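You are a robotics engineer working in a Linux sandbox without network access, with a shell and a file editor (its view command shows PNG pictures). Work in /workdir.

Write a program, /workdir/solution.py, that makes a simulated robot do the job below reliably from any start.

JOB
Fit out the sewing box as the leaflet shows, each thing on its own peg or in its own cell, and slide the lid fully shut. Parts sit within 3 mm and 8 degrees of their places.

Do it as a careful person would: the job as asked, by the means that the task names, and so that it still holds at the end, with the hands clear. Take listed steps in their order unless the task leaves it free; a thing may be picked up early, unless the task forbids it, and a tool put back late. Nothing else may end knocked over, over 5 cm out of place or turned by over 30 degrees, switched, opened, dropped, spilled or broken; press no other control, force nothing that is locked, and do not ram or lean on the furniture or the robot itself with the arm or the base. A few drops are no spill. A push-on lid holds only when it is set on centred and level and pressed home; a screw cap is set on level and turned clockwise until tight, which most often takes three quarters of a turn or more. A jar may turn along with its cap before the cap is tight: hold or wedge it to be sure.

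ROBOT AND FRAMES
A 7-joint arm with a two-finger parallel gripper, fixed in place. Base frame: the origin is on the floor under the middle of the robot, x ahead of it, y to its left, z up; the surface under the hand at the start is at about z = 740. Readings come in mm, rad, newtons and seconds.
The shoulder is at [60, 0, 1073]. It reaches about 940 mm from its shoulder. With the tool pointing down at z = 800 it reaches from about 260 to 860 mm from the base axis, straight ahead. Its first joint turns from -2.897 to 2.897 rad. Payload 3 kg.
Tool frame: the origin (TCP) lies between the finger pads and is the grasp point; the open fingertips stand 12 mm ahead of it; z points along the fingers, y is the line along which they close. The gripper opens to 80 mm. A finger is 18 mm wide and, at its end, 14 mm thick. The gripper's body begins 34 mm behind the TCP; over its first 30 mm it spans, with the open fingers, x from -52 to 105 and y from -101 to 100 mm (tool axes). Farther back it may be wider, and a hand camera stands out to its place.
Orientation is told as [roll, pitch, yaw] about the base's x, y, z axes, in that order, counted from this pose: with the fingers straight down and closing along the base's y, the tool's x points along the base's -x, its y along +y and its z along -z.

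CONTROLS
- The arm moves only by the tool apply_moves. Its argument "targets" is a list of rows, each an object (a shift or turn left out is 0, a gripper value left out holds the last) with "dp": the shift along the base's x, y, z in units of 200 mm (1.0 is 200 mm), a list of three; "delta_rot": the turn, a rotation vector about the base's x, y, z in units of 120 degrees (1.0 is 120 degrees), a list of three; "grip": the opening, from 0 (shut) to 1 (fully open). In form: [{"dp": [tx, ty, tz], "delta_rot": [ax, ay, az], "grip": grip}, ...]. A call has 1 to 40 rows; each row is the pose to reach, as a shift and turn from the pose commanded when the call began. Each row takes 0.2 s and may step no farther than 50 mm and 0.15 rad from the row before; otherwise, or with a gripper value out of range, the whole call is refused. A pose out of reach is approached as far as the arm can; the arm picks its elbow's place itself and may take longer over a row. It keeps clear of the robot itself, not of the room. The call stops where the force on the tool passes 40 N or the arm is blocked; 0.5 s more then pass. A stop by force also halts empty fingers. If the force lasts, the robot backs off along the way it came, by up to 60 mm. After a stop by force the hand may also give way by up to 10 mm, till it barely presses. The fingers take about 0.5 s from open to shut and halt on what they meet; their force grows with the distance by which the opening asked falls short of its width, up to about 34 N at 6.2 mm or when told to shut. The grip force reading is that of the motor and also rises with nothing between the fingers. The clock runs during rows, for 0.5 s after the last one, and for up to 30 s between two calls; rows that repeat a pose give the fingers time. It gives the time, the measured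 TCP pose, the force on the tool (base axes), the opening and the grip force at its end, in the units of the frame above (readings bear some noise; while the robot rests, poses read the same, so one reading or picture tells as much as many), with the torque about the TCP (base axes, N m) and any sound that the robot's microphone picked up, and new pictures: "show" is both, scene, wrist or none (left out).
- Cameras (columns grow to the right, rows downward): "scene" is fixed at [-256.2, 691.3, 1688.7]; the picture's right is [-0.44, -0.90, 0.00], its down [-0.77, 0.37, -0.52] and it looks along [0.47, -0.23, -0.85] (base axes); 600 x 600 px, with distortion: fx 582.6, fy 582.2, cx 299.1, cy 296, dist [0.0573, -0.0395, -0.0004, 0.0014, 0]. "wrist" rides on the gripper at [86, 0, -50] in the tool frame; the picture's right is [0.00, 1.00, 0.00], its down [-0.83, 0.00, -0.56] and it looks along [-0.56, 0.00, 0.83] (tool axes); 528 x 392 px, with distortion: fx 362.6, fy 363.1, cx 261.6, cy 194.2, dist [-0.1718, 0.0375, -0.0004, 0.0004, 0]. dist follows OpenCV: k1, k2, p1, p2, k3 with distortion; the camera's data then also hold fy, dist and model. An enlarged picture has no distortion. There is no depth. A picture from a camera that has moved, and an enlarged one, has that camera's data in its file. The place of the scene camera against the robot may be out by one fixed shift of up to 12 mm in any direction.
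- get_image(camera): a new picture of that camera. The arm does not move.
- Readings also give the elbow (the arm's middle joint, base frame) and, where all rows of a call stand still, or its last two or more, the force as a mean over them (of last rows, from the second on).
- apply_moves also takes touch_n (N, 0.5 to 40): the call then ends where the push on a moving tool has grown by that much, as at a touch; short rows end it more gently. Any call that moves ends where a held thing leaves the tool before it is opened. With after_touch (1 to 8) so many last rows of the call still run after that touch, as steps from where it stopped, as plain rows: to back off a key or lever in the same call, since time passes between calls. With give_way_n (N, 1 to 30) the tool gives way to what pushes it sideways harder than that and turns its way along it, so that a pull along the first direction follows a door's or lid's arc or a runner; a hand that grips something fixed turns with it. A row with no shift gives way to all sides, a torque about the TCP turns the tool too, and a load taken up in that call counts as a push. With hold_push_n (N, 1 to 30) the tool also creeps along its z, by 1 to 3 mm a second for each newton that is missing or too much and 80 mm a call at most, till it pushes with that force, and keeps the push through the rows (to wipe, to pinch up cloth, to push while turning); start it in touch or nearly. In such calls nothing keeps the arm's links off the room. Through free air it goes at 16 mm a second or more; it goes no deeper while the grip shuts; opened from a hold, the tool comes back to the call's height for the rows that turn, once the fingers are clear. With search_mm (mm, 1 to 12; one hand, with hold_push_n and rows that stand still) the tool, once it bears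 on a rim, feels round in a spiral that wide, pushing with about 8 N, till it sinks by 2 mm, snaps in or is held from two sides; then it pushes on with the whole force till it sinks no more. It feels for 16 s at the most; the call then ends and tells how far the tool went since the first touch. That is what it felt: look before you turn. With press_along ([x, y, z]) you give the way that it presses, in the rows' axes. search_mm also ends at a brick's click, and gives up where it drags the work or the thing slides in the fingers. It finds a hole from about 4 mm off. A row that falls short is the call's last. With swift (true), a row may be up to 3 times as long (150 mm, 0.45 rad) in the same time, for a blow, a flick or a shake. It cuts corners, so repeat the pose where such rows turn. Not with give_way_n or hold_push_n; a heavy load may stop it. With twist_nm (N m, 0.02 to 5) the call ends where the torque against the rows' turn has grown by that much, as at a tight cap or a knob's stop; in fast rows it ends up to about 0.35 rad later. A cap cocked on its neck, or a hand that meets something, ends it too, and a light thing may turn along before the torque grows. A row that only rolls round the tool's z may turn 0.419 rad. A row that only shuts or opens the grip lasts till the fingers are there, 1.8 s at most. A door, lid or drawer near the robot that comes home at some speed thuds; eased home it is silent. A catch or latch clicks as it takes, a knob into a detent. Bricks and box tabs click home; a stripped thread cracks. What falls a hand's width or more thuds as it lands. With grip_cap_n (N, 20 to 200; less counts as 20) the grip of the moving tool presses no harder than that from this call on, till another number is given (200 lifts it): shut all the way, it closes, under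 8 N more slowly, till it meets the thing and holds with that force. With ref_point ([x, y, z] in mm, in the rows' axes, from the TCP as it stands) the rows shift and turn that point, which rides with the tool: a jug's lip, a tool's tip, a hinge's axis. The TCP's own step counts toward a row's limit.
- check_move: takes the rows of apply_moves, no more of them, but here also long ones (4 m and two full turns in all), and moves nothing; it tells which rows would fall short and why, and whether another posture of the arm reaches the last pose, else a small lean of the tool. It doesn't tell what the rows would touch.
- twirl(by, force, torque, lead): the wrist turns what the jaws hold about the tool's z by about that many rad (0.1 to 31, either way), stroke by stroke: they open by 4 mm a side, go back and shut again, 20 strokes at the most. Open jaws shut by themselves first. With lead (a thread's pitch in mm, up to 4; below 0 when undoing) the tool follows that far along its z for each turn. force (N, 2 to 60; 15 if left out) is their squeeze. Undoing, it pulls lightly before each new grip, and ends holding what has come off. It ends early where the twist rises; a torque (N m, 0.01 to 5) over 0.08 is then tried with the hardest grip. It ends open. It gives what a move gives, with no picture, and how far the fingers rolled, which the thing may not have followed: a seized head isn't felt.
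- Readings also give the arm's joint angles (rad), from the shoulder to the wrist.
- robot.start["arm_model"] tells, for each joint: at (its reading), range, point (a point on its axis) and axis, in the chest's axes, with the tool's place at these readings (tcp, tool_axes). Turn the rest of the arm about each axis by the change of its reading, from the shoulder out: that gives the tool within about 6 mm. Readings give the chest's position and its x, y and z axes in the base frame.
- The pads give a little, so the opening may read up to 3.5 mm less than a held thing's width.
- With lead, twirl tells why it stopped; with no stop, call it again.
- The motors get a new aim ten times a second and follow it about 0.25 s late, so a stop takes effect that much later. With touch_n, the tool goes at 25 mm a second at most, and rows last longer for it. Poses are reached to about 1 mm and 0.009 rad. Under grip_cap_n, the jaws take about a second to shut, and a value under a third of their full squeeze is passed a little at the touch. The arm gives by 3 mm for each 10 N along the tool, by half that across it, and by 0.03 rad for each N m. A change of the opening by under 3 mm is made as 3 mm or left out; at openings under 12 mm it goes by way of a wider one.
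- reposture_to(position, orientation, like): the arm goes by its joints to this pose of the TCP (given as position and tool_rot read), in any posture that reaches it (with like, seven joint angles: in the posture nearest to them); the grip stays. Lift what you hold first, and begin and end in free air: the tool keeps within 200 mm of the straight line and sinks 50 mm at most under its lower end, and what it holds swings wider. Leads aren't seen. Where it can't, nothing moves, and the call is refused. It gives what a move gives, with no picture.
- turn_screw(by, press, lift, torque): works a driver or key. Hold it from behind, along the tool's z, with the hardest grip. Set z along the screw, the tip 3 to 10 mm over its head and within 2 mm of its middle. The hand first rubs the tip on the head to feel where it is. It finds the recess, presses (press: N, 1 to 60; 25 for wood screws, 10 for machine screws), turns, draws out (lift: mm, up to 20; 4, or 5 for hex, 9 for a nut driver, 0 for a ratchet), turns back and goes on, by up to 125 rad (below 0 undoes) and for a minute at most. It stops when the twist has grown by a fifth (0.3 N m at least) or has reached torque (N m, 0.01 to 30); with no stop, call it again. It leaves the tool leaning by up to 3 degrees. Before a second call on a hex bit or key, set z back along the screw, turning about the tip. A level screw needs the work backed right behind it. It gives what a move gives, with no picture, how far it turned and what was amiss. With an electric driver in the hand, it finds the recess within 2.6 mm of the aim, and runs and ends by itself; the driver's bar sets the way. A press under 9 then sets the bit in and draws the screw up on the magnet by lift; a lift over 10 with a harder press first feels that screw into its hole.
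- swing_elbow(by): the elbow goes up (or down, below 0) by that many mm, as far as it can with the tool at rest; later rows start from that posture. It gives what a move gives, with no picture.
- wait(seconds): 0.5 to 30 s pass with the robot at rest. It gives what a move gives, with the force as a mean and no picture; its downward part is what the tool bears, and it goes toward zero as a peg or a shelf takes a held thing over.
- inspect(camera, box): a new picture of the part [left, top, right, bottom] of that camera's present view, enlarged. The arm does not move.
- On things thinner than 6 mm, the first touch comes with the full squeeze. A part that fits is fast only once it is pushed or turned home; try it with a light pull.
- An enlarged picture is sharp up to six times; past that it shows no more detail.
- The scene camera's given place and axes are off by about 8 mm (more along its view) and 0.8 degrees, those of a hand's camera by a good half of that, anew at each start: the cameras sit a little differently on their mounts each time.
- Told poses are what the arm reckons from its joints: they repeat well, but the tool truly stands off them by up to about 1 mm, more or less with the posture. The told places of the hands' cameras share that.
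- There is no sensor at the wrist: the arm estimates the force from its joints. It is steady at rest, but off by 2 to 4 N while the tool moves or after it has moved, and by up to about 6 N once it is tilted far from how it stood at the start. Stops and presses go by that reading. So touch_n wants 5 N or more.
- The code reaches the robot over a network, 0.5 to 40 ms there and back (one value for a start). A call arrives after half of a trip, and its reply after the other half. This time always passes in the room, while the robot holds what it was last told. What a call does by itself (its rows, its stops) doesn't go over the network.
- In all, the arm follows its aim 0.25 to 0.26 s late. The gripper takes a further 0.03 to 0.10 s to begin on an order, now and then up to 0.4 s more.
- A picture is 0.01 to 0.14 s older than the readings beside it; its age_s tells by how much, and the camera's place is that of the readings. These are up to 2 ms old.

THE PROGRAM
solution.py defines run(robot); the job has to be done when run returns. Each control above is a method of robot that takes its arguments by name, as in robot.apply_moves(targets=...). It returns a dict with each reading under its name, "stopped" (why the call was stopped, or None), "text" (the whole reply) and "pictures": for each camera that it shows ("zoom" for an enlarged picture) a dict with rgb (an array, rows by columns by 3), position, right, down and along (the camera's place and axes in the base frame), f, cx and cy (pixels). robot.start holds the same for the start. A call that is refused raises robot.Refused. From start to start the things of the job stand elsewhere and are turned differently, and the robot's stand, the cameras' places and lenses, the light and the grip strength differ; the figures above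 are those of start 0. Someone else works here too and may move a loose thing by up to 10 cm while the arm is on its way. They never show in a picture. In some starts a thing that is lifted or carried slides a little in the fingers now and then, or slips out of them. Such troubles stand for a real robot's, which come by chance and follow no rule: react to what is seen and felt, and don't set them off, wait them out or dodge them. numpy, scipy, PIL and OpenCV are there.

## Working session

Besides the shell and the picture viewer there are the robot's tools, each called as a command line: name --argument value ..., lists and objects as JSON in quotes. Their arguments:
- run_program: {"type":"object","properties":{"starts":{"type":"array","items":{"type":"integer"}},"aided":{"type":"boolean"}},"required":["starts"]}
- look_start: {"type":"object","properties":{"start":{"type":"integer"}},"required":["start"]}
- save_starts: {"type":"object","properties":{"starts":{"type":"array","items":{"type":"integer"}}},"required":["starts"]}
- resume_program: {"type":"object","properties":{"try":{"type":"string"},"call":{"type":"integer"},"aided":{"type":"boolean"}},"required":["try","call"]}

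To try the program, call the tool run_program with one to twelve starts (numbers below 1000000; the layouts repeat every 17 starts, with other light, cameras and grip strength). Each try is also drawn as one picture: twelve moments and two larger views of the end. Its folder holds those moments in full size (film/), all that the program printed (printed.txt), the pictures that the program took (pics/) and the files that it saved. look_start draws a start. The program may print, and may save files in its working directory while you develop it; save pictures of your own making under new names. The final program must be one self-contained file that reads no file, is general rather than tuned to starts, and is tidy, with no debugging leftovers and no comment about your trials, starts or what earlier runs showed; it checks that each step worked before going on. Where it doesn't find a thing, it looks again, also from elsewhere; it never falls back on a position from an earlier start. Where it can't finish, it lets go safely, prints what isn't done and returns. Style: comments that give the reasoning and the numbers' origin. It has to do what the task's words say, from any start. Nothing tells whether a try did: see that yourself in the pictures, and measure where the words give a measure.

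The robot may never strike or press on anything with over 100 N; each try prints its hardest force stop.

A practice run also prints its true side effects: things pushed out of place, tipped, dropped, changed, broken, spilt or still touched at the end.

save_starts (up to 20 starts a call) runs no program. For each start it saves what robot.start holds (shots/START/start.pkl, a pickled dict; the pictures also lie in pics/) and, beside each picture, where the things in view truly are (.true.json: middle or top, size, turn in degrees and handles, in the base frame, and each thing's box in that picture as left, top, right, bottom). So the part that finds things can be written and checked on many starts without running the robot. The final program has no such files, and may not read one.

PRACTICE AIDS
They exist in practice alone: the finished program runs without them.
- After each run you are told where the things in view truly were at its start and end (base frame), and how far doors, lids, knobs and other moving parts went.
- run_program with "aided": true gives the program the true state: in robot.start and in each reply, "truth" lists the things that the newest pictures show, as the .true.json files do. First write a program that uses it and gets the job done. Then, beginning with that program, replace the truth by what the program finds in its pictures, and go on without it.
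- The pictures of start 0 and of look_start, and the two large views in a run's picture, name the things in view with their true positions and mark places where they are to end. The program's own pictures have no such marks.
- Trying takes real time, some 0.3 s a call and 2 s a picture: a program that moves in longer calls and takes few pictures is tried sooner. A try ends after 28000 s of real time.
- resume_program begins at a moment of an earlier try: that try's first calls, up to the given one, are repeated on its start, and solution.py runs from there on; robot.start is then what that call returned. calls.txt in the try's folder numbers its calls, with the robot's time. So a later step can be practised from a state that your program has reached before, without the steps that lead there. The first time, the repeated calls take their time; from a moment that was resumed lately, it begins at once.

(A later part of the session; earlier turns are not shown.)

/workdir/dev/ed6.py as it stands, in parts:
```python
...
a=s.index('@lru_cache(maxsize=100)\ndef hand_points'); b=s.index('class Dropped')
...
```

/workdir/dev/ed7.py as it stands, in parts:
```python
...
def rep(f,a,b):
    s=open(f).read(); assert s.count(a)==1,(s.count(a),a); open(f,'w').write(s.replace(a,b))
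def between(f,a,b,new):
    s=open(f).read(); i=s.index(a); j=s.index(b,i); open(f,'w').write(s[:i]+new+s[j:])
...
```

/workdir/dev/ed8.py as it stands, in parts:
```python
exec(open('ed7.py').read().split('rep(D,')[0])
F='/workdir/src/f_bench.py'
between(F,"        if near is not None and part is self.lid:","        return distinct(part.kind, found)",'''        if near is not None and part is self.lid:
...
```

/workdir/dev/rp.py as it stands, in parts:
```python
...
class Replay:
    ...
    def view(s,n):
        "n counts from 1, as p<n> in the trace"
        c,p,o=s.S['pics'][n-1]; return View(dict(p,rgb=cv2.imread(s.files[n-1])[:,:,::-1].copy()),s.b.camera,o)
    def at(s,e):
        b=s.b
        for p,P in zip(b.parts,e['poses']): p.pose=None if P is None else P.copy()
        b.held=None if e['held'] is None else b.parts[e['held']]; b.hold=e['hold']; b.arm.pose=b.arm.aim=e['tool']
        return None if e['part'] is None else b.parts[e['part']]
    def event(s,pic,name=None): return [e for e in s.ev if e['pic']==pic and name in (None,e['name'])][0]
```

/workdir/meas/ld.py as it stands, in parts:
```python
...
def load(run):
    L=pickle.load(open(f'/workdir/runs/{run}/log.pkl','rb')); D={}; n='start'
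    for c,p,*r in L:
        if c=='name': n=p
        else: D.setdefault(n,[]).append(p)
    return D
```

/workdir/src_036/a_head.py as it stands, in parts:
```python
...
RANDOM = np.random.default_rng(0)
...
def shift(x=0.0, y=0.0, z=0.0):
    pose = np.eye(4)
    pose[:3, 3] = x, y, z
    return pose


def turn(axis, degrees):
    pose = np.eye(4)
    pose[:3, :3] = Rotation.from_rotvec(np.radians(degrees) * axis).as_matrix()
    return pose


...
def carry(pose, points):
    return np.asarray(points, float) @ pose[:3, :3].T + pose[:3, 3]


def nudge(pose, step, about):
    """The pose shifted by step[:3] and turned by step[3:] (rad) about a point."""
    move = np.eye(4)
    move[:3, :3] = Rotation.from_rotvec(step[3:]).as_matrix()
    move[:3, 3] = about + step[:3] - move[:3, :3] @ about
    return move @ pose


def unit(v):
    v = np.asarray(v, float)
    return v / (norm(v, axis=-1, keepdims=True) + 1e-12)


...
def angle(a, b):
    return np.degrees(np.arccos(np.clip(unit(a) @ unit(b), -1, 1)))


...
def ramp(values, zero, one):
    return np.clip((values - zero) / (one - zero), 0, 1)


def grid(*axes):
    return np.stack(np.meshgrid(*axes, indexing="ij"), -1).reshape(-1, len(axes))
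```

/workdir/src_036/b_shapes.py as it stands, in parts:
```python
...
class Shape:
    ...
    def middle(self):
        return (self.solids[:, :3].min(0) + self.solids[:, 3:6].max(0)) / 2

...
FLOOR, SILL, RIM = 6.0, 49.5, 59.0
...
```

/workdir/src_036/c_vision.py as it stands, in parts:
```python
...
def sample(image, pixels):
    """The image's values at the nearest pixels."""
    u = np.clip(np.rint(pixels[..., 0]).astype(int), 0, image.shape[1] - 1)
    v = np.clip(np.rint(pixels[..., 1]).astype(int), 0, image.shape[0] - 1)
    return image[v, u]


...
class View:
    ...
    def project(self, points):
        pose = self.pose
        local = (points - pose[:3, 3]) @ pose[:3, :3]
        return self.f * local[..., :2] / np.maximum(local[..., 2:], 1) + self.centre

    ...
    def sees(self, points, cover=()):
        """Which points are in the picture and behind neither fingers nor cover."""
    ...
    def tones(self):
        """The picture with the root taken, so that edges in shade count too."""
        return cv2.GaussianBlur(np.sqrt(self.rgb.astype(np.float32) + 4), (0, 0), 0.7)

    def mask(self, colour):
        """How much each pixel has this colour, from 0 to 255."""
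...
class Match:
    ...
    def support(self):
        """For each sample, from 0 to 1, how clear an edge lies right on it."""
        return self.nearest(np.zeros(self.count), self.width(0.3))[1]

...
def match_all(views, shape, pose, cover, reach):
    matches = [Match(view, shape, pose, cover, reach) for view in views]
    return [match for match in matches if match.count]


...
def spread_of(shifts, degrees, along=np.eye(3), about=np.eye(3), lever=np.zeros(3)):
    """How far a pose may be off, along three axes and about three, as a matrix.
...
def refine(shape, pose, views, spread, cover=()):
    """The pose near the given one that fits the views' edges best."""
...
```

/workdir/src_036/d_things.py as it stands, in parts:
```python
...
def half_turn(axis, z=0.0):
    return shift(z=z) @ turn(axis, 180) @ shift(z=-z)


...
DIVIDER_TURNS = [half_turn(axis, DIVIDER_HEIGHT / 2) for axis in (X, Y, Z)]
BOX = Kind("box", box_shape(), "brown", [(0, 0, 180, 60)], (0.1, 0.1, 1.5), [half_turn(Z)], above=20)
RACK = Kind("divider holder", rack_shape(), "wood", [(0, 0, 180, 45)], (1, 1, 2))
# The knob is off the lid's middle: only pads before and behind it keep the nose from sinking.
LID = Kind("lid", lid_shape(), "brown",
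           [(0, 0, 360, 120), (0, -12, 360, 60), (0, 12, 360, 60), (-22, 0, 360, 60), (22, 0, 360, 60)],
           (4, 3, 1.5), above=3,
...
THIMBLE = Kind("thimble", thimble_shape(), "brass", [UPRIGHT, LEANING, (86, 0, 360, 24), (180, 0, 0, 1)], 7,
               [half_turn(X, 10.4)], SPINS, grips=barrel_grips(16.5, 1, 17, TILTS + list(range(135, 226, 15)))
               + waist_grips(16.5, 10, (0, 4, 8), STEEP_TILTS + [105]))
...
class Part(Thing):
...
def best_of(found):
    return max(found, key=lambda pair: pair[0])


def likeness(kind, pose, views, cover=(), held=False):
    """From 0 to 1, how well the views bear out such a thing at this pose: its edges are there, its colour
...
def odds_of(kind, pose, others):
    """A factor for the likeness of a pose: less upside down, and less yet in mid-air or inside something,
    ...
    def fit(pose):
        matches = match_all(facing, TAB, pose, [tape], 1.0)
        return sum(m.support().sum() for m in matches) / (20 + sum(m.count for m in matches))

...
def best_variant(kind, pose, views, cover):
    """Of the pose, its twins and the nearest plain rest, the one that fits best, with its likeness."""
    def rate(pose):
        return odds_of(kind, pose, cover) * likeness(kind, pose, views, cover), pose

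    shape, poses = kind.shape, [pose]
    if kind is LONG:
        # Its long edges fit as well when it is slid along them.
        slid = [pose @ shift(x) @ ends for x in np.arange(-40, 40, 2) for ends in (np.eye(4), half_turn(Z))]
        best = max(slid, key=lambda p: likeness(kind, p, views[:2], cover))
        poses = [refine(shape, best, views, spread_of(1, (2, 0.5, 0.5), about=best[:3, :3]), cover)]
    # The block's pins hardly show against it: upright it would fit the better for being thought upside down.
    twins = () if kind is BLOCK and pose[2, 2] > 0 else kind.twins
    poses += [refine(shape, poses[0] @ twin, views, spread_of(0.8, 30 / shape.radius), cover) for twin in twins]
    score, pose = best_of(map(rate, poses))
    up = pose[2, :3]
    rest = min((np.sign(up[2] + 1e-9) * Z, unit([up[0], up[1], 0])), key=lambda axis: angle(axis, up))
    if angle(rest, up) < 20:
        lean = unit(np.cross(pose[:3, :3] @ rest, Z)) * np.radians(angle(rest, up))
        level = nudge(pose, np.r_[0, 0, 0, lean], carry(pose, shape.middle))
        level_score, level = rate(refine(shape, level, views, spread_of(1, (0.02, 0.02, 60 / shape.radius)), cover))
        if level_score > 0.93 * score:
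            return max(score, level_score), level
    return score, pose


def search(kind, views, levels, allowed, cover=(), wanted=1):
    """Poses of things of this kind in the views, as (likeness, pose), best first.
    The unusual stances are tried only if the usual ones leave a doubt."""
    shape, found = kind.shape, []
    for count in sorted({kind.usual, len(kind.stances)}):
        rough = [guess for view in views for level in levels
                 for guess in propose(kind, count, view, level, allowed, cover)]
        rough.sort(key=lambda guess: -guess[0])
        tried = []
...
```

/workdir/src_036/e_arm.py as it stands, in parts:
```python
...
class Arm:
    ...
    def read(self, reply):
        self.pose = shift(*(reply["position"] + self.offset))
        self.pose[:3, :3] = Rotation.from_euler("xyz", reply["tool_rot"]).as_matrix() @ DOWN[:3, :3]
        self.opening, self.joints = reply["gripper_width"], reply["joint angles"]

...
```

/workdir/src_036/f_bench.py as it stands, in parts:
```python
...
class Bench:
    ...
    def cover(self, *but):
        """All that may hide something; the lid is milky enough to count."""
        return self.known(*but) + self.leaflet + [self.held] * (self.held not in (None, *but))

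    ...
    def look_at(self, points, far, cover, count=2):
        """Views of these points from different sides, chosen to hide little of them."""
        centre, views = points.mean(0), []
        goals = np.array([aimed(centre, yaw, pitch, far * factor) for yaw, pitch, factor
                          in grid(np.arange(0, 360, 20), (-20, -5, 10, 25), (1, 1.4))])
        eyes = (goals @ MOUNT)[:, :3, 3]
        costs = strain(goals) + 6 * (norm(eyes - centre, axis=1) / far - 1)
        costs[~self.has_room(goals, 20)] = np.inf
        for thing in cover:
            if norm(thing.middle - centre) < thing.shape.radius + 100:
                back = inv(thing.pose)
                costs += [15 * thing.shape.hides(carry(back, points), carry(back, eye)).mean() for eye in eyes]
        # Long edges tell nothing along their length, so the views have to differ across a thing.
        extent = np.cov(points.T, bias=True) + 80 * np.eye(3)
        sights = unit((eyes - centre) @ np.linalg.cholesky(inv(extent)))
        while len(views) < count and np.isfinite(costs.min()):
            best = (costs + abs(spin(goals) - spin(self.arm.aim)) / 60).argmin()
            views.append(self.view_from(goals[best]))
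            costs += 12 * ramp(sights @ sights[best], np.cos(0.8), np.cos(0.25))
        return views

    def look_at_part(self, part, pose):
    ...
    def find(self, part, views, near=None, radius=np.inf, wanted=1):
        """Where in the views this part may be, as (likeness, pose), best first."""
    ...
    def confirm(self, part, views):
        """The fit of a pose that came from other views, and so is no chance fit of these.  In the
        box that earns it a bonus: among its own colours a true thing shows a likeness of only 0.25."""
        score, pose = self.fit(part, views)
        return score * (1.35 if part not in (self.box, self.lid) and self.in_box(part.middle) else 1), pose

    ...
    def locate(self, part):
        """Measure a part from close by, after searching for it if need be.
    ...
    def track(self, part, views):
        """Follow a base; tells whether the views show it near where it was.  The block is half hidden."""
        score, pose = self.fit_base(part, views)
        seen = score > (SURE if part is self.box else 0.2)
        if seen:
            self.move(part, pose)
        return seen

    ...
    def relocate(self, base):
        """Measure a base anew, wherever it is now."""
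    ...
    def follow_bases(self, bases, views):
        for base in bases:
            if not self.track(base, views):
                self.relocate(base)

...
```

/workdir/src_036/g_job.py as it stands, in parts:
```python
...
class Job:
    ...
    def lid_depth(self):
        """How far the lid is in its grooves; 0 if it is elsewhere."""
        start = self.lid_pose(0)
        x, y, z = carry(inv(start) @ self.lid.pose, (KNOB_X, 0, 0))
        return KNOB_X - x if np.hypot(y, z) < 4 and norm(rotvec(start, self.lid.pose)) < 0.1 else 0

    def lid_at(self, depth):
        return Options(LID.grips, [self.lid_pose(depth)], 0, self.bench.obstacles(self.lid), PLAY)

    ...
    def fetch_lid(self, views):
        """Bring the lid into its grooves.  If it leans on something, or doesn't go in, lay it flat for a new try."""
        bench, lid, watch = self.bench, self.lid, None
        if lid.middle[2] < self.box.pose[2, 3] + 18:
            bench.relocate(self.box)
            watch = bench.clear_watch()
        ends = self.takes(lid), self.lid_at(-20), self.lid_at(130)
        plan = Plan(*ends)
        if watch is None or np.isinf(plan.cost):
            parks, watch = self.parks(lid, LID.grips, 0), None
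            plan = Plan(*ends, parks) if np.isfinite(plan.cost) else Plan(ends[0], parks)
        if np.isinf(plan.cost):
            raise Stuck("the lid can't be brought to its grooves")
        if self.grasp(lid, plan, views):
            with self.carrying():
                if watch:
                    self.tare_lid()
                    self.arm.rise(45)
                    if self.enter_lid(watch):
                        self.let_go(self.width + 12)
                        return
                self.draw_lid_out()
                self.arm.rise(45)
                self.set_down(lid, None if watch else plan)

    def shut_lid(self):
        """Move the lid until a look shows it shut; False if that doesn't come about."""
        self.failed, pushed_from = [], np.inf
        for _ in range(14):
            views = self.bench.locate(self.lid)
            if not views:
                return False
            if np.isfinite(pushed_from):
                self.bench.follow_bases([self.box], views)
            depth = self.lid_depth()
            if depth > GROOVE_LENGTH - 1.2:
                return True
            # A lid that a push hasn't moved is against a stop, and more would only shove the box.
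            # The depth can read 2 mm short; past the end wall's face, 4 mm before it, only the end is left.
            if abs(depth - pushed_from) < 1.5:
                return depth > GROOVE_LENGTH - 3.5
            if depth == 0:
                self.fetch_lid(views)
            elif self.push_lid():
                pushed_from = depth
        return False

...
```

```bash
cd /workdir/dev && cat > t80b.py <<'E'
from rp import *
np.set_printoptions(suppress=True,precision=2,linewidth=200)
R=Replay('038_start80'); b=R.b
e=R.event(58,'locate'); part=R.at(e)
views=[R.view(57),R.view(58)]; cover=b.cover(part)
t=[t for t in e['truth'] if 'thimble' in t['name']][0]; print(t)
P=shift(*t['centre'])@turn(X,180)@shift(*-part.shape.middle)
P=refine(part.shape,P,views,spread_of(2,2),cover)
ims=[]
for pose in (P,part.pose):
    print(carry(pose,part.shape.middle),angle(pose[:3,2],Z),likeness(THIMBLE,pose,views,cover),odds_of(THIMBLE,pose,cover),b.camera.clarity)
    row=[]
    for m in match_all(views,part.shape,pose,cover,1.0):
        v=m.view; mask=v.mask('brass'); core=carry(pose,THIMBLE.core)
        print('  n',m.count,'sup',m.support().mean(),'in',sample(mask,v.project(core)).mean()/255,'out',(1 - sample(mask, m.pixels + m.outward * (2 + m.scale))[m.outward.any(1)] / 255).mean())
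        c=v.project(part.middle).astype(int)
        crop=cv2.resize(v.rgb[c[1]-40:c[1]+40,c[0]-40:c[0]+40],None,fx=6,fy=6,interpolation=cv2.INTER_CUBIC)
        for (u,w),s in zip((m.pixels-(c-40))*6+2.5,m.support()): cv2.circle(crop,(int(u),int(w)),2,(int(255*(1-min(1,s))),int(255*min(1,s)),0),-1)
        row.append(crop)
    ims.append(np.hstack(row))
cv2.imwrite('/workdir/v/a.png',np.vstack(ims)[:,:,::-1])
E
OMP_NUM_THREADS=1 timeout 300 python3 t80b.py; sed -n 148,206p ../src/c_vision.py
```

```text
{'name': 'brass thimble', 'centre': [834.0, 271.0, 750.0], 'size': [18.0, 17.0, 21.0], 'yaw': 111.0, 'tilt': 180, 'foot_top_z': [740.0, 761.0]}
[834.54 269.96 750.34] 178.58130918525822 0.526166834428754 0.9 1.0
  n 164 sup 0.49244683335463046 in 0.8259803921568627 out 1.0
  n 167 sup 0.6068746206434102 in 0.8815686274509804 out 1.0
[834.36 270.05 752.88] 18.880938595182755 0.40592045069584465 1 1.0
  n 113 sup 0.4138748646020995 in 0.8481372549019608 out 0.9182582123758594
  n 113 sup 0.4535172874629205 in 0.9305882352941177 out 0.9457601222307105
            if colour == "cream":
                # A bobbin is about 0.07 warmer than the table, wood 0.3 or more.
                warmer = warmth(rgb) - self.camera.table_warmth
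                share = ramp(warmer, 0.015, 0.04) * ramp(warmer, 0.27, 0.2)
                share *= 1 - self.plain_felt(share)
            else:
                low, high, least = COLOURS[colour]
                off = abs(wrap(hue - (low + high) / 2)) - (high - low) / 2
                share = ramp(off, 3, -3) * ramp(saturation, least - 0.06, least + 0.06)
            if colour == "brass":
                share = np.maximum(share, self.rgb[..., 1] > 235)       # it mirrors the lamps
            self.masks[colour] = (255 * share).astype(np.uint8)
        return self.masks[colour]

    def plain_felt(self, cream):
        """The felt in the box is cream too: patches wider than a bobbin, where their brightness is even."""
        size = 2 * round(15 * self.scale(self.meet(self.centre[None], TABLE)[0])) + 1
        felt = cv2.morphologyEx(cv2.medianBlur(np.uint8(cream > 0.5), 7), cv2.MORPH_OPEN, np.ones((size, size)))
        grey = cv2.GaussianBlur(self.rgb[..., 1], (0, 0), 1.2)
        return felt * ramp(abs(grey / (cv2.medianBlur(grey, size) + 0.5) - 1), 0.12, 0.06)

    @cached_property
    def plain_board(self):
        """Pixels well inside the board, whose printed grid is no edge of a thing."""
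        board = cv2.morphologyEx(self.mask("board"), cv2.MORPH_CLOSE, np.ones((3, 3)))
        return cv2.erode(board, np.ones((5, 5))) > 200

    @cached_property
    def grain(self):
        """Edge normals as complex numbers of twice their angle, for a quick search."""
        gx, gy = (cv2.Sobel(self.tones, cv2.CV_32F, *order, scale=1 / 8) for order in ((1, 0), (0, 1)))
        xx, yy, xy = (gx * gx).sum(2), (gy * gy).sum(2), (gx * gy).sum(2)
        power = xx + yy
        weight = ~self.plain_board / (power + 0.5 * cv2.GaussianBlur(power, (0, 0), 1.5) + 0.08)
        both = cv2.GaussianBlur(np.dstack([xx - yy, 2 * xy]) * weight[..., None], (0, 0), 1.0)
        return both.view(np.complex64)[..., 0]

    def edges_across(self, pixels, normals, reach, most):
        """The strongest edges within reach along each normal: offsets (px) and weights."""
        offsets = np.arange(-np.ceil(reach) - 1, np.ceil(reach) + 1.1, 0.5)
        spots = pixels[:, None] + normals[:, None] * offsets[:, None]
        aside = 1.3 * (normals @ [[0, 1], [-1, 0]])[:, None]
        left, middle, right = (cv2.remap(self.tones, (spots + s * aside).astype(np.float32), None,
                                         cv2.INTER_LINEAR, borderMode=cv2.BORDER_REPLICATE)
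                               for s in (-1, 0, 1))
        mean = (left + middle + right) / 3
        slope = norm(mean[:, 2:] - mean[:, :-2], axis=2)
        askew = norm(left - right, axis=2)[:, 2:-2] / 2.6
        before, peak, after = slope[:, :-2], slope[:, 1:-1], slope[:, 2:]
        where = offsets[2:-2] + 0.25 * (before - after) / np.minimum(before - 2 * peak + after, -1e-6)
        weight = peak ** 2 / (peak ** 2 + 4 * askew ** 2 + 0.05) * (0.6 + 0.4 * np.tanh(peak))
        weight *= (peak >= before) & (peak > after) & ~sample(self.plain_board, spots[:, 2:-2])
        best = np.argsort(-weight, axis=1)[:, :most]
        weight = np.take_along_axis(weight, best, 1)
        return np.where(weight > 0, np.take_along_axis(where, best, 1), 0), weight


# ------------------------------------------------------------ fitting poses
```

View /workdir/v/a.png

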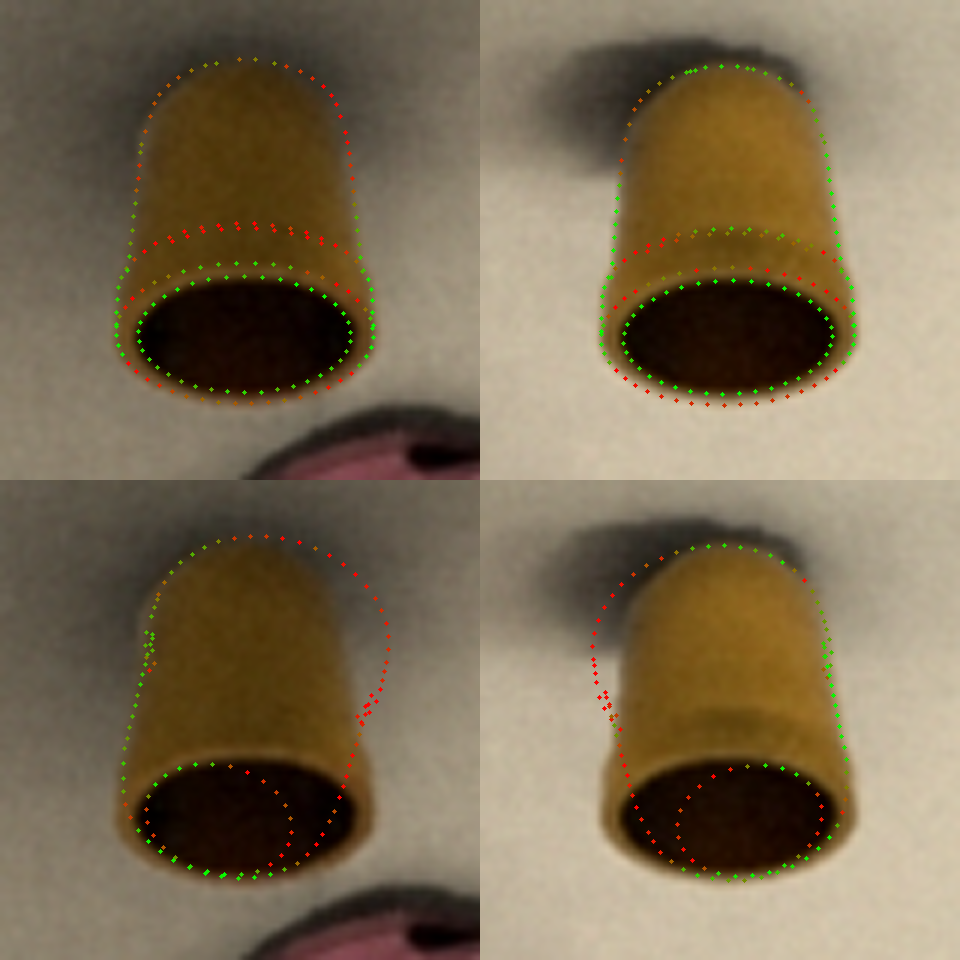

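```bash
cd /workdir/dev && cat > tth.py <<'E'
from rp import *
import sys,time
np.set_printoptions(suppress=True,precision=2,linewidth=200)
key=sys.argv[1]; 
cases=[]
for d in sorted(glob.glob('/workdir/runs/0[23]*/trace.pkl')):
    name=d.split('/')[-2]
    try: S=pickle.load(open(d,'rb'))
    except Exception: continue
    if 'extras' not in S: continue
    for i,e in enumerate(S['events']):
        if e['name']=='locate' and e['part']==10 and e['poses'][10] is not None and e['truth']:
            t=[t for t in e['truth'] if 'thimble' in t['name']]
            if t: cases.append((name,i,e['pic'],t[0]['tilt'],round(angle(e['poses'][10][:3,2],Z)),round(norm(carry(e['poses'][10],THIMBLE.shape.middle)-t[0]['centre']),1)))
pickle.dump(cases,open('tth.pkl','wb'))
print(len(cases))
for c in cases:
    if c[3]>15 or abs(c[3]-c[4])>12: print(c, '<<<' if abs(c[3]-c[4])>12 else '')
E
OMP_NUM_THREADS=1 timeout 500 python3 tth.py thimble
```

```text
93
('027_start57', 0, 16, 95, 96, np.float64(1.4)) 
('027_start57', 54, 92, 94, 95, np.float64(1.6)) 
('027_start57', 58, 96, 94, 95, np.float64(1.8)) 
('027_start57', 62, 100, 94, 94, np.float64(1.0)) 
('031_start74', 0, 16, 95, 95, np.float64(1.0)) 
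('031_start74', 52, 79, 94, 95, np.float64(1.1)) 
('031_start74', 56, 83, 95, 90, np.float64(1.8)) 
('031_start74', 61, 88, 95, 94, np.float64(1.7)) 
('032_start36', 58, 104, 22, 0, np.float64(2.4)) <<<
('032_start36', 96, 155, 22, 19, np.float64(1.1)) 
('032_start36', 103, 169, 22, 22, np.float64(1.6)) 
('032_start36', 108, 177, 22, 22, np.float64(1.4)) 
('034_start43', 42, 63, 94, 93, np.float64(2.2)) 
('034_start43', 46, 67, 94, 93, np.float64(1.9)) 
('035_start23', 0, 16, 95, 95, np.float64(1.5)) 
('036_start63', 36, 58, 180, 18, np.float64(2.3)) <<<
('036_start63', 38, 63, 180, 180, np.float64(0.8)) 
('036_start63', 42, 67, 95, 95, np.float64(1.7)) 
('038_start80', 37, 58, 180, 19, np.float64(3.1)) <<<
('038_start80', 49, 74, 176, 176, np.float64(1.0)) 
('038_start80', 52, 79, 176, 176, np.float64(1.1)) 
('038_start80', 56, 83, 180, 180, np.float64(1.5)) 
('038_start80', 60, 87, 94, 95, np.float64(1.7)) 
```

```bash
cd /workdir/dev && cat > tth2.py <<'E'
from rp import *
np.set_printoptions(suppress=True,precision=2,linewidth=200)
cases=pickle.load(open('tth.pkl','rb'))
last=None; dome=[];mouth=[]
disc=grid([-3,0,3],[-3,0,3],[0])
for name,i,pic,tilt,est,err in cases:
    if name!=last: R=Replay(name); last=name
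    e=R.ev[i]; part=R.at(e); pose=part.pose
    if abs(tilt-est)>12:
        if tilt!=180: continue
        t=[t for t in e['truth'] if 'thimble' in t['name']][0]
        pose=refine(part.shape,shift(*t['centre'])@turn(X,180)@shift(*-part.shape.middle),[R.view(pic-1),R.view(pic)],spread_of(2,2),R.b.cover(part))
    for n in (pic-1,pic):
        v=R.view(n); c=carry(inv(pose),v.eye); f=unit(c-part.shape.middle)[2]
        if not v.sees(carry(pose,THIMBLE.core),R.b.cover(part)).mean()>0.7: continue
        g=v.tones[...,0]
        body=np.percentile(sample(g,v.project(carry(pose,THIMBLE.core))),75)
        end=np.median(sample(g,v.project(carry(pose,disc+(0,0,20.8 if f>0 else 0)))))
        if abs(f)>0.25: (dome if f>0 else mouth).append((round(float(end/body),2),name,n,round(float(f),2)))
print(len(dome),sorted(dome)[:12]); print(len(mouth),sorted(mouth))
E
OMP_NUM_THREADS=1 timeout 500 python3 tth2.py
```

```text
146 [(0.39, '031_start74', 87, 0.55), (0.41, '034_start43', 67, 0.56), (0.6, '031_start74', 82, 0.61), (0.79, '035_start23', 15, 0.32), (0.82, '031_start74', 15, 0.32), (0.85, '027_start57', 15, 0.3), (0.9, '031_start76', 69, 0.55), (0.93, '032_start41', 192, 0.78), (0.94, '027_start59', 72, 0.58), (0.95, '030_start35', 41, 0.75), (0.95, '034_start35', 69, 0.75), (0.96, '027_start60', 63, 0.78)]
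27 [(0.42, '027_start57', 16, -0.44), (0.47, '036_start63', 63, -0.59), (0.48, '038_start80', 58, -0.59), (0.5, '027_start57', 95, -0.7), (0.5, '027_start57', 99, -0.68), (0.5, '031_start74', 78, -0.69), (0.51, '038_start80', 86, -0.71), (0.52, '034_start43', 62, -0.7), (0.52, '036_start63', 58, -0.57), (0.52, '038_start80', 57, -0.59), (0.53, '034_start43', 63, -0.26), (0.53, '036_start63', 66, -0.69), (0.54, '027_start57', 91, -0.68), (0.54, '036_start63', 57, -0.6), (0.56, '027_start57', 96, -0.29), (0.56, '036_start63', 67, -0.26), (0.56, '038_start80', 87, -0.28), (0.57, '027_start57', 92, -0.28), (0.6, '031_start74', 79, -0.29), (0.65, '038_start80', 73, -0.8), (0.7, '038_start80', 78, -0.81), (0.77, '038_start80', 74, -0.75), (0.82, '034_start43', 66, -0.36), (0.82, '038_start80', 79, -0.74), (0.94, '038_start80', 82, -0.78), (0.95, '036_start63', 62, -0.99), (0.97, '038_start80', 83, -0.78)]
```

```bash
cd /workdir/dev && cat > tth3.py <<'E'
from rp import *
ims=[]
for name,pic,ns in (('031_start74',83,(82,83)),('031_start74',88,(87,88)),('034_start43',67,(66,67)),('036_start63',63,(62,63)),('038_start80',83,(82,83)),('038_start80',79,(78,79))):
    R=Replay(name); e=R.event(pic,'locate'); part=R.at(e); row=[]
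    for n in ns:
        v=R.view(n); c=v.project(part.middle).astype(int)
        crop=cv2.resize(v.rgb[c[1]-40:c[1]+40,c[0]-40:c[0]+40],None,fx=3,fy=3,interpolation=cv2.INTER_CUBIC)
        for p,col in (((0,0,0),(255,0,0)),((0,0,20.8),(0,255,0))):
            u,w=(v.project(carry(part.pose,p))-(c-40))*3+1; cv2.circle(crop,(int(u),int(w)),2,col,-1)
        row.append(crop)
    ims.append(np.vstack(row))
cv2.imwrite('/workdir/v/a.png',np.hstack(ims)[:,:,::-1])
E
OMP_NUM_THREADS=1 timeout 500 python3 tth3.py; sed -n '/locate thimble/,/seat thimble/p' ../runs/031_start74/trace.txt | cut -c1-190 | tail -22;  sed -n '/locate thimble/,/seat thimble/p' ../runs/034_start43/trace.txt | cut -c1-190 | head -22
```

```text
[553s p81]   hold 0.35 moved [0.1 0.5 3.8] turned [-0.1 -1.3  0.1] w 14.5 | est-true [-0.1  1.3  2.1] tilt 88 yaw 89.0
[558s p81]    STOP stopped in row 12: the force on the tool changed by as much as was asked; the commanded pose now lies on the r [522.2, 298.1, 767.5] [-0.3, -1.0, 2.1] 14.5 []
[558s p81]   let go off home [ 128.  -160.7  -20.1] force [-0.3, -1.0, 2.1] q [ 4  8 45]
[566s p83] locate thimble fit0.50 find0.50 [ 214.2 -120.1    8.2] tilt 90 yaw -92 | est-true [ 1.4  1.  -0.3] tilt 95 yaw 91.0
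[566s p83]   plan final=False cost 24.5 grip 7.2 w 16.5 rooms [2.6 8.5] (tilt 22 spin -64 r 543) (tilt 53 spin -77 r 559)
[577s p84]   grasp True opening 14.0
[582s p85]   hold 0.36 moved [3.9 0.2 1. ] turned [ -0.1 -24.9   0.1] w 14.0 | est-true [1.9 0.9 2.6] tilt 34 yaw 48.0
[585s p85]    STOP None [531.1, 297.0, 805.9] [1.9, 0.3, 0.9] 14.0 ['out of reach, approached as far as the arm can: row 1 (row 1: the arm is stretched; short by 6.0 mm and 0.0 rad)']
[593s p85]    POSTURE reposture_to [  2.  62.  39.  51.  18. 139.  52.] [  1. -15.   2. 144.   1.  52.   3.] [496.8, 25.2, 1019.3] None
[597s p86]   hold 0.56 moved [-0.1  0.1  0.1] turned [-0.  -0.1 -0. ] w 14.0 | est-true [ 0.  -0.2  2. ] tilt 84 yaw 128.0
[601s p86]   let go off home [ 128.  -161.8  -20.2] force [-2.8, -2.8, 8.4] q [ 10 -14  27]
[609s p88] locate thimble fit0.50 find0.51 [ 210.7 -118.3    7.8] tilt 94 yaw -135 | est-true [ 1.3  0.8 -0.8] tilt 95 yaw 139.0
[609s p88]   plan final=False cost 21.9 grip 5.8 w 16.5 rooms [1.9 4.7] (tilt 26 spin -33 r 547) (tilt 53 spin -107 r 558)
[620s p89]   grasp True opening 15.0
[626s p90]   hold 0.70 moved [0.7 0.2 0.3] turned [-0.1 -0.1  0.1] w 15.0 | est-true [ 0.9  0.9 -1.1] tilt 15 yaw 39.0
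[630s p90]   let go off home [ 127.8 -161.3  -20.1] force [0.3, 1.0, 3.9] q [23 21 73]
[638s p92] locate thimble fit0.59 find0.60 [ 214.6 -117.6   10.1] tilt 0 yaw -30 | est-true [ 0.5  0.6 -0.5] tilt 0 yaw 38.0
[638s p92]   plan final=True cost 10.0 grip 0.4 w 16.5 rooms [6.7 1.3] (tilt 0 spin 13 r 556) (tilt 0 spin -46 r 703)
[648s p93]   grasp True opening 15.4
[652s p94]   hold 0.49 moved [-0.2  0.2  0.1] turned [0.1 0.3 0. ] w 15.4 | est-true [ 0.5  0.5 -0.3] tilt 0 yaw -7.0
[657s p94]   let go off home [0.5 0.1 9.2] force [-0.3, 0.3, 0.5] q [ 21 -22  46]
[664s p96] seat thimble fit0.39 find0.18,0.16,0.11 s0.37 HOME err 0.6 mm 0.1 deg [ 0.3 -0.2 -0.5] | est-true [1.3 0.9 0.5] tilt 0 yaw -7.0
[332s p58] locate thimble fit0.60 [187.3  28.1  10.7] tilt 0 yaw -0 | est-true [-0.6 -0.5 -0.6] tilt 0 yaw -15.0
[332s p58]   plan final=True cost 11.7 grip 1.4 w 16.5 rooms [9.8 1.1] (tilt 0 spin 83 r 692) (tilt 0 spin -45 r 700)
[343s p59]   grasp True opening 14.5
[346s p59]    STOP stopped in row 8: the held thing left the tool; the commanded pose is now the measured one [592.4, 445.7, 843.1] [1.0, 0.1, 0.5] 0.0 []
[346s p59]   DROPPED off home [69.5 -9.7 50.7] force [1.0, 0.1, 0.5] q [ 19 -17  48]
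[364s p63] locate thimble fit0.01 find find0.41,0.22,0.22 fit0.43 [177.5 -22.9   7.6] tilt 93 yaw 140 | est-true [-1.4  0.1 -1.7] tilt 94 yaw -40.0
[364s p63]   plan final=False cost 20.5 grip 4.5 w 16.5 rooms [1.5 7.1] (tilt 8 spin -34 r 641) (tilt 0 spin -69 r 544)
[364s p63]   search roam 0 cost 1.6 w 22.0 least 8.8 way [0. 0. 0.] (tilt 2 spin 27 r 640)
[391s p64]   grasp True opening 23.2
[397s p65]   hold 0.61 moved [0.1 0.1 0.2] turned [-0.  -0.  -0.1] w 23.2 | est-true [-0.   0.4 -1.6] tilt 92 yaw -151.0
[401s p65]   let go off home [ 199.4 -192.1  -20. ] force [-2.3, 0.3, 0.6] q [-3  4 23]
[409s p67] locate thimble fit0.48 find0.42 [ 283.  -150.     8.8] tilt 93 yaw 29 | est-true [-1.7 -0.4 -0.7] tilt 94 yaw -151.0
[409s p67]   plan final=False cost 16.5 grip 0.4 w 16.5 rooms [1.5 4.9] (tilt 48 spin -130 r 543) (tilt 30 spin 36 r 543)
[423s p68]   grasp True opening 15.4
[431s p69]   hold 0.36 moved [ 0. -0. -0.] turned [ 0.1  1.1 -0.1] w 15.4 | est-true [-0.9 -0.3 -0.9] tilt 17 yaw 16.0
[435s p69]   let go off home [ 200.4 -192.6  -19.4] force [-0.3, -1.3, 3.0] q [33 27 25]
[443s p71] locate thimble fit0.33 find0.63 [ 287.3 -151.1   10.9] tilt 0 yaw 105 | est-true [-1.4 -0.2 -0.7] tilt 0 yaw 16.0
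[443s p71]   plan final=True cost 11.7 grip 1.4 w 16.5 rooms [9.7 1.1] (tilt 0 spin -9 r 543) (tilt 0 spin -45 r 700)
[452s p72]   grasp True opening 14.8
[457s p73]   hold 0.52 moved [-0.1  0.1 -0. ] turned [0.1 0.3 0. ] w 14.8 | est-true [-1.  -0.4 -0.5] tilt 1 yaw 2.0
[461s p73]   let go off home [ 0.1 -0.1 10. ] force [0.0, 1.0, 1.4] q [ 4 -4 43]
[468s p75] seat thimble fit0.38 find0.21,0.11,0.10 s0.37 HOME err 0.4 mm 0.0 deg [ 0.1 -0.2 -0.3] | est-true [-0.9 -0.4  0. ] tilt 0 yaw 2.0
```

View /workdir/v/a.png

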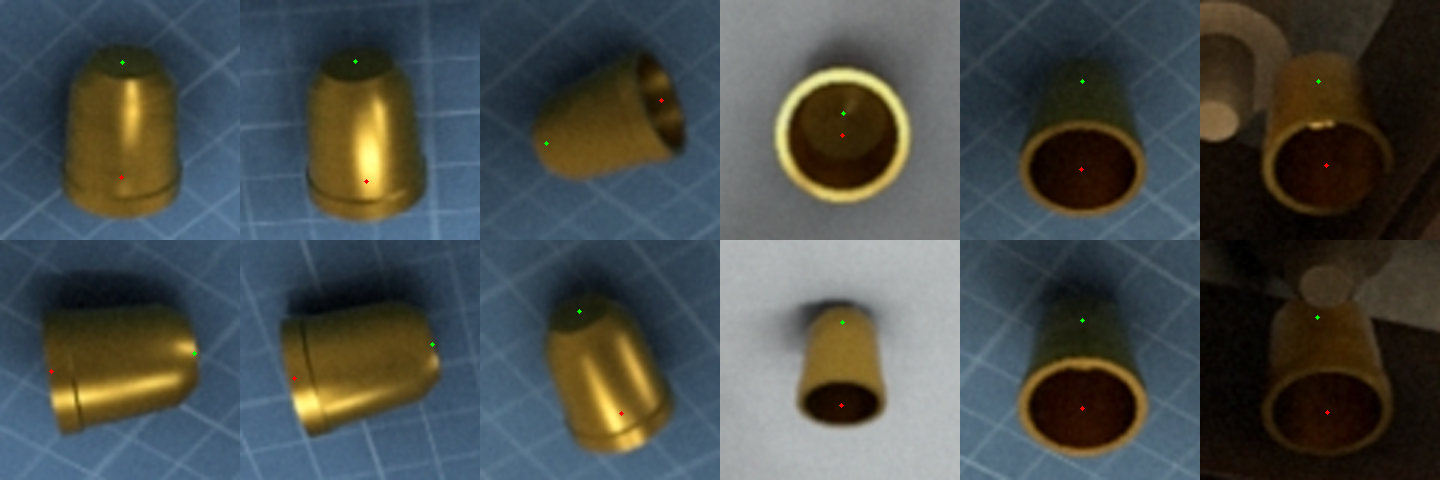

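```bash
cd /workdir && cp -r src src_037 && cd dev && cat > ed20.py <<'E'
exec(open('ed7.py').read().split('rep(D,')[0])
F='/workdir/src/f_bench.py'
rep(D,'''    """Of the pose, its twins and the nearest plain rest, the one that fits best, with its likeness."""
    def rate(pose):
        return odds_of(kind, pose, cover) * likeness(kind, pose, views, cover), pose

''','''    """Of the pose, its twins and the plain rests near them, the one that fits best, with its likeness."""
    def rate(pose):
        return odds_of(kind, pose, cover) * likeness(kind, pose, views, cover), pose

''')
between(D,'''    score, pose = best_of(map(rate, poses))
''','''def search(kind''','''    fits, levels = sorted(map(rate, poses), key=lambda fit: -fit[0]), []
    # Fitted the wrong way up, a thing seems to lean; so the runner-up is levelled as well.
    for _, pose in fits[:2]:
        up = pose[2, :3]
        rest = min((np.sign(up[2] + 1e-9) * Z, unit([up[0], up[1], 0])), key=lambda axis: angle(axis, up))
        if (lean := angle(rest, up)) < 28:
            axis = unit(np.cross(pose[:3, :3] @ rest, Z))
            level = nudge(pose, np.r_[0, 0, 0, axis * np.radians(lean)], carry(pose, shape.middle))
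            spread = spread_of(1 + lean / 15, (0.02, 0.02, 60 / shape.radius))
            levels.append(rate(refine(shape, level, views, spread, cover)))
    score, level = best_of(levels)
    return (max(score, fits[0][0]), level) if score > 0.93 * fits[0][0] else fits[0]


''')
E
python3 ed20.py; grep -n "def best_of" -A5 ../src/*.py; sed -n '/^def best_variant/,/^def search/p' ../src/d_things.py
cat > tloc.py <<'E'
from rp import *
import sys,time
np.set_printoptions(suppress=True,precision=2,linewidth=200)
cases=pickle.load(open('tth.pkl','rb'))
last=None
for name,i,pic,tilt,est,err in cases:
    if tilt<15 and int(name[:3])<31: continue
    if name!=last: R=Replay(name); last=name
    b=R.b; e=R.ev[i]; out=[]
    views=[R.view(pic-1),R.view(pic)]
    for seed in range(4 if tilt>15 else 1):
        part=R.at(e); t=[t for t in e['truth'] if 'thimble' in t['name']][0]
        part.pose=shift(*t['centre']+RANDOM.normal(size=3)*1.5)@turn(X,[0,18,-15,0][seed])@shift(*-part.shape.middle)
        found=[b.confirm(part,views)]
        if best_of(found)[0]<0.6: found+=b.find(part,views,part.middle,25+0.3*part.shape.radius)
        s,p=best_of(found); out.append(f"{s:.2f}/{angle(p[:3,2],Z):.0f}/{norm(carry(p,part.shape.middle)-t['centre']):.1f}"+('<<<' if abs(angle(p[:3,2],Z)-tilt)>12 else ''))
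    if tilt>15 or '<' in ''.join(out): print(name,pic,tilt,*out,flush=True)
E
OMP_NUM_THREADS=1 timeout 570 python3 tloc.py
```

```text
../src/d_things.py:220:def best_of(found):
../src/d_things.py-221-    return max(found, key=lambda pair: pair[0])
../src/d_things.py-222-
../src/d_things.py-223-
../src/d_things.py-224-def likeness(kind, pose, views, cover=(), held=False):
../src/d_things.py-225-    """From 0 to 1, how well the views bear out such a thing at this pose: its edges are there, its colour
def best_variant(kind, pose, views, cover):
    """Of the pose, its twins and the plain rests near them, the one that fits best, with its likeness."""
    def rate(pose):
        return odds_of(kind, pose, cover) * likeness(kind, pose, views, cover), pose

    shape, poses = kind.shape, [pose]
    if kind is LONG:
        # Its long edges fit as well when it is slid along them.
        slid = [pose @ shift(x) @ ends for x in np.arange(-40, 40, 2) for ends in (np.eye(4), half_turn(Z))]
        best = max(slid, key=lambda p: likeness(kind, p, views[:2], cover))
        poses = [refine(shape, best, views, spread_of(1, (2, 0.5, 0.5), about=best[:3, :3]), cover)]
    # The block's pins hardly show against it: upright it would fit the better for being thought upside down.
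    twins = () if kind is BLOCK and pose[2, 2] > 0 else kind.twins
    poses += [refine(shape, poses[0] @ twin, views, spread_of(0.8, 30 / shape.radius), cover) for twin in twins]
    fits, levels = sorted(map(rate, poses), key=lambda fit: -fit[0]), []
    # Fitted the wrong way up, a thing seems to lean; so the runner-up is levelled as well.
    for _, pose in fits[:2]:
        up = pose[2, :3]
        rest = min((np.sign(up[2] + 1e-9) * Z, unit([up[0], up[1], 0])), key=lambda axis: angle(axis, up))
        if (lean := angle(rest, up)) < 28:
            axis = unit(np.cross(pose[:3, :3] @ rest, Z))
            level = nudge(pose, np.r_[0, 0, 0, axis * np.radians(lean)], carry(pose, shape.middle))
            spread = spread_of(1 + lean / 15, (0.02, 0.02, 60 / shape.radius))
            levels.append(rate(refine(shape, level, views, spread, cover)))
    score, level = best_of(levels)
    return (max(score, fits[0][0]), level) if score > 0.93 * fits[0][0] else fits[0]


def search(kind, views, levels, allowed, cover=(), wanted=1):
027_start57 16 95 0.50/96/1.4 0.50/96/1.4 0.50/96/1.3 0.49/96/1.4Traceback (most recent call last):
  File "/workdir/dev/tloc.py", line 15, in <module>
    if best_of(found)[0]<0.6: found+=b.find(part,views,part.middle,25+0.3*part.shape.radius)
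                                     ~~~~~~^^^^^^^^^^^^^^^^^^^^^^^^^^^^^^^^^^^^^^^^^^^^^^^^^
  File "<string>", line 1598, in find
  File "<string>", line 1072, in search
  File "<string>", line 1040, in best_variant
  File "<string>", line 928, in best_of
ValueError: max() iterable argument is empty
```

```bash
cd /workdir/dev && cat > ed21.py <<'E'
exec(open('ed7.py').read().split('rep(D,')[0])
F='/workdir/src/f_bench.py'
rep(D,"key=lambda fit: -fit[0]), []\n","key=lambda fit: -fit[0]), [(0, pose)]\n")
rep(D,'''[half_turn(Z)], above=20)
''','''[half_turn(Z)], above=20)
# In the shade its sides are too dark to show their colour, so a fit is judged by the top of its rim.
BOX.core = RANDOM.permutation(np.vstack([grid(np.arange(-105, 106, 15), [-71.5, 71.5], [RIM - 0.5]),
                                         grid([-114], np.arange(-60, 61, 20), [RIM - 0.5])]))
''')
rep(F,'''            costs += 12 * ramp(sights @ sights[best], np.cos(0.8), np.cos(0.25))
''','''            costs += 12 * ramp(sights @ sights[best], np.cos(0.8), np.cos(0.25))
            costs[best] = np.inf
''')
rep(G,'''        if lid.middle[2] < self.box.pose[2, 3] + 18:
            bench.relocate(self.box)
''','''        if self.lid_lies_flat():
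            bench.relocate(self.box)
''')
rep(G,'''    def lid_at(self, depth):''','''    def lid_lies_flat(self):
        return self.lid.middle[2] < self.box.pose[2, 3] + 18

    def measure_lid(self):
        """Views of the lid; none if it isn't found.  Where it is up on the box, that is measured too, and
        once more from elsewhere if the lid seems to miss the grooves: little of the box shows under it."""
        bench = self.bench
        if (views := bench.locate(self.lid)) and not self.lid_lies_flat():
            pose = self.lid.pose
            seen = bench.track(self.box, views)
            self.lid.pose = pose
            if not (seen and self.lid_depth()):
                bench.relocate(self.box)
                self.lid.pose = pose
        return views

    def lid_at(self, depth):''')
rep(G,'''            views = self.bench.locate(self.lid)
            if not views:
                return False
            if np.isfinite(pushed_from):
                self.bench.follow_bases([self.box], views)
''','''            views = self.measure_lid()
            if not views:
                return False
''')
rep(G,'''                self.fetch_lid(views)
            elif''','''                self.fetch_lid(views)
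                pushed_from = np.inf
            elif''')
E
python3 ed21.py; OMP_NUM_THREADS=1 timeout 570 python3 tloc.py
```

```text
027_start57 16 95 0.50/96/1.4 0.50/96/1.4 0.50/96/1.4 0.50/96/1.4
027_start57 92 94 0.51/95/1.6 0.51/95/1.6 0.37/90/1.9 0.52/95/1.6
027_start57 96 94 0.54/95/1.8 0.53/96/1.8 0.54/95/1.8 0.54/96/1.8
027_start57 100 94 0.51/95/0.9 0.51/93/1.0 0.52/94/1.0 0.52/94/1.0
031_start74 16 95 0.49/95/1.0 0.49/95/1.0 0.49/95/1.0 0.49/95/1.0
031_start74 79 94 0.36/84/0.9 0.36/84/0.7 0.37/84/0.9 0.37/84/0.9
031_start74 83 95 0.50/94/1.9 0.50/94/1.9 0.51/94/1.9 0.50/94/1.9
031_start74 88 95 0.51/94/1.7 0.51/94/1.7 0.51/94/1.7 0.51/94/1.7
032_start36 104 22 0.34/0/2.3<<< 0.65/20/1.5 0.33/0/2.4<<< 0.39/9/2.0<<<
032_start36 155 22 0.26/0/3.6<<< 0.34/18/2.5 0.24/0/3.6<<< 0.32/5/2.1<<<
032_start36 169 22 0.36/5/2.4<<< 0.63/22/1.6 0.31/0/1.4<<< 0.36/6/2.5<<<
032_start36 177 22 0.35/6/0.8<<< 0.55/21/1.3 0.29/0/0.9<<< 0.26/3/4.8<<<
034_start43 63 94 0.44/93/2.3 0.44/93/2.3 0.43/93/2.0 0.44/93/2.3
034_start43 67 94 0.43/90/1.8 0.48/93/1.9 0.43/90/1.8 0.43/90/1.8
035_start23 16 95 0.49/95/1.6 0.49/95/1.6 0.49/95/1.5 0.49/95/1.6
036_start63 58 180 0.43/180/0.9 0.43/180/0.9 0.43/180/0.9 0.43/180/0.9
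036_start63 63 180 0.53/180/0.8 0.53/180/0.8 0.53/180/0.8 0.53/180/0.8
036_start63 67 95 0.47/95/1.7 0.47/95/1.7 0.47/95/1.7 0.47/95/1.7
038_start80 58 180 0.47/180/1.2 0.47/180/1.2 0.47/180/1.2 0.47/180/1.2
038_start80 74 176 0.30/180/0.4 0.30/180/1.2 0.31/180/1.2 0.30/180/0.4
038_start80 79 176 0.29/176/1.1 0.35/180/1.1 0.35/180/1.0 0.29/176/1.1
038_start80 83 180 0.40/180/1.5 0.41/180/1.5 0.40/180/1.5 0.40/180/1.5
038_start80 87 94 0.48/93/1.6 0.48/93/1.6 0.39/90/1.8 0.48/93/1.6
```

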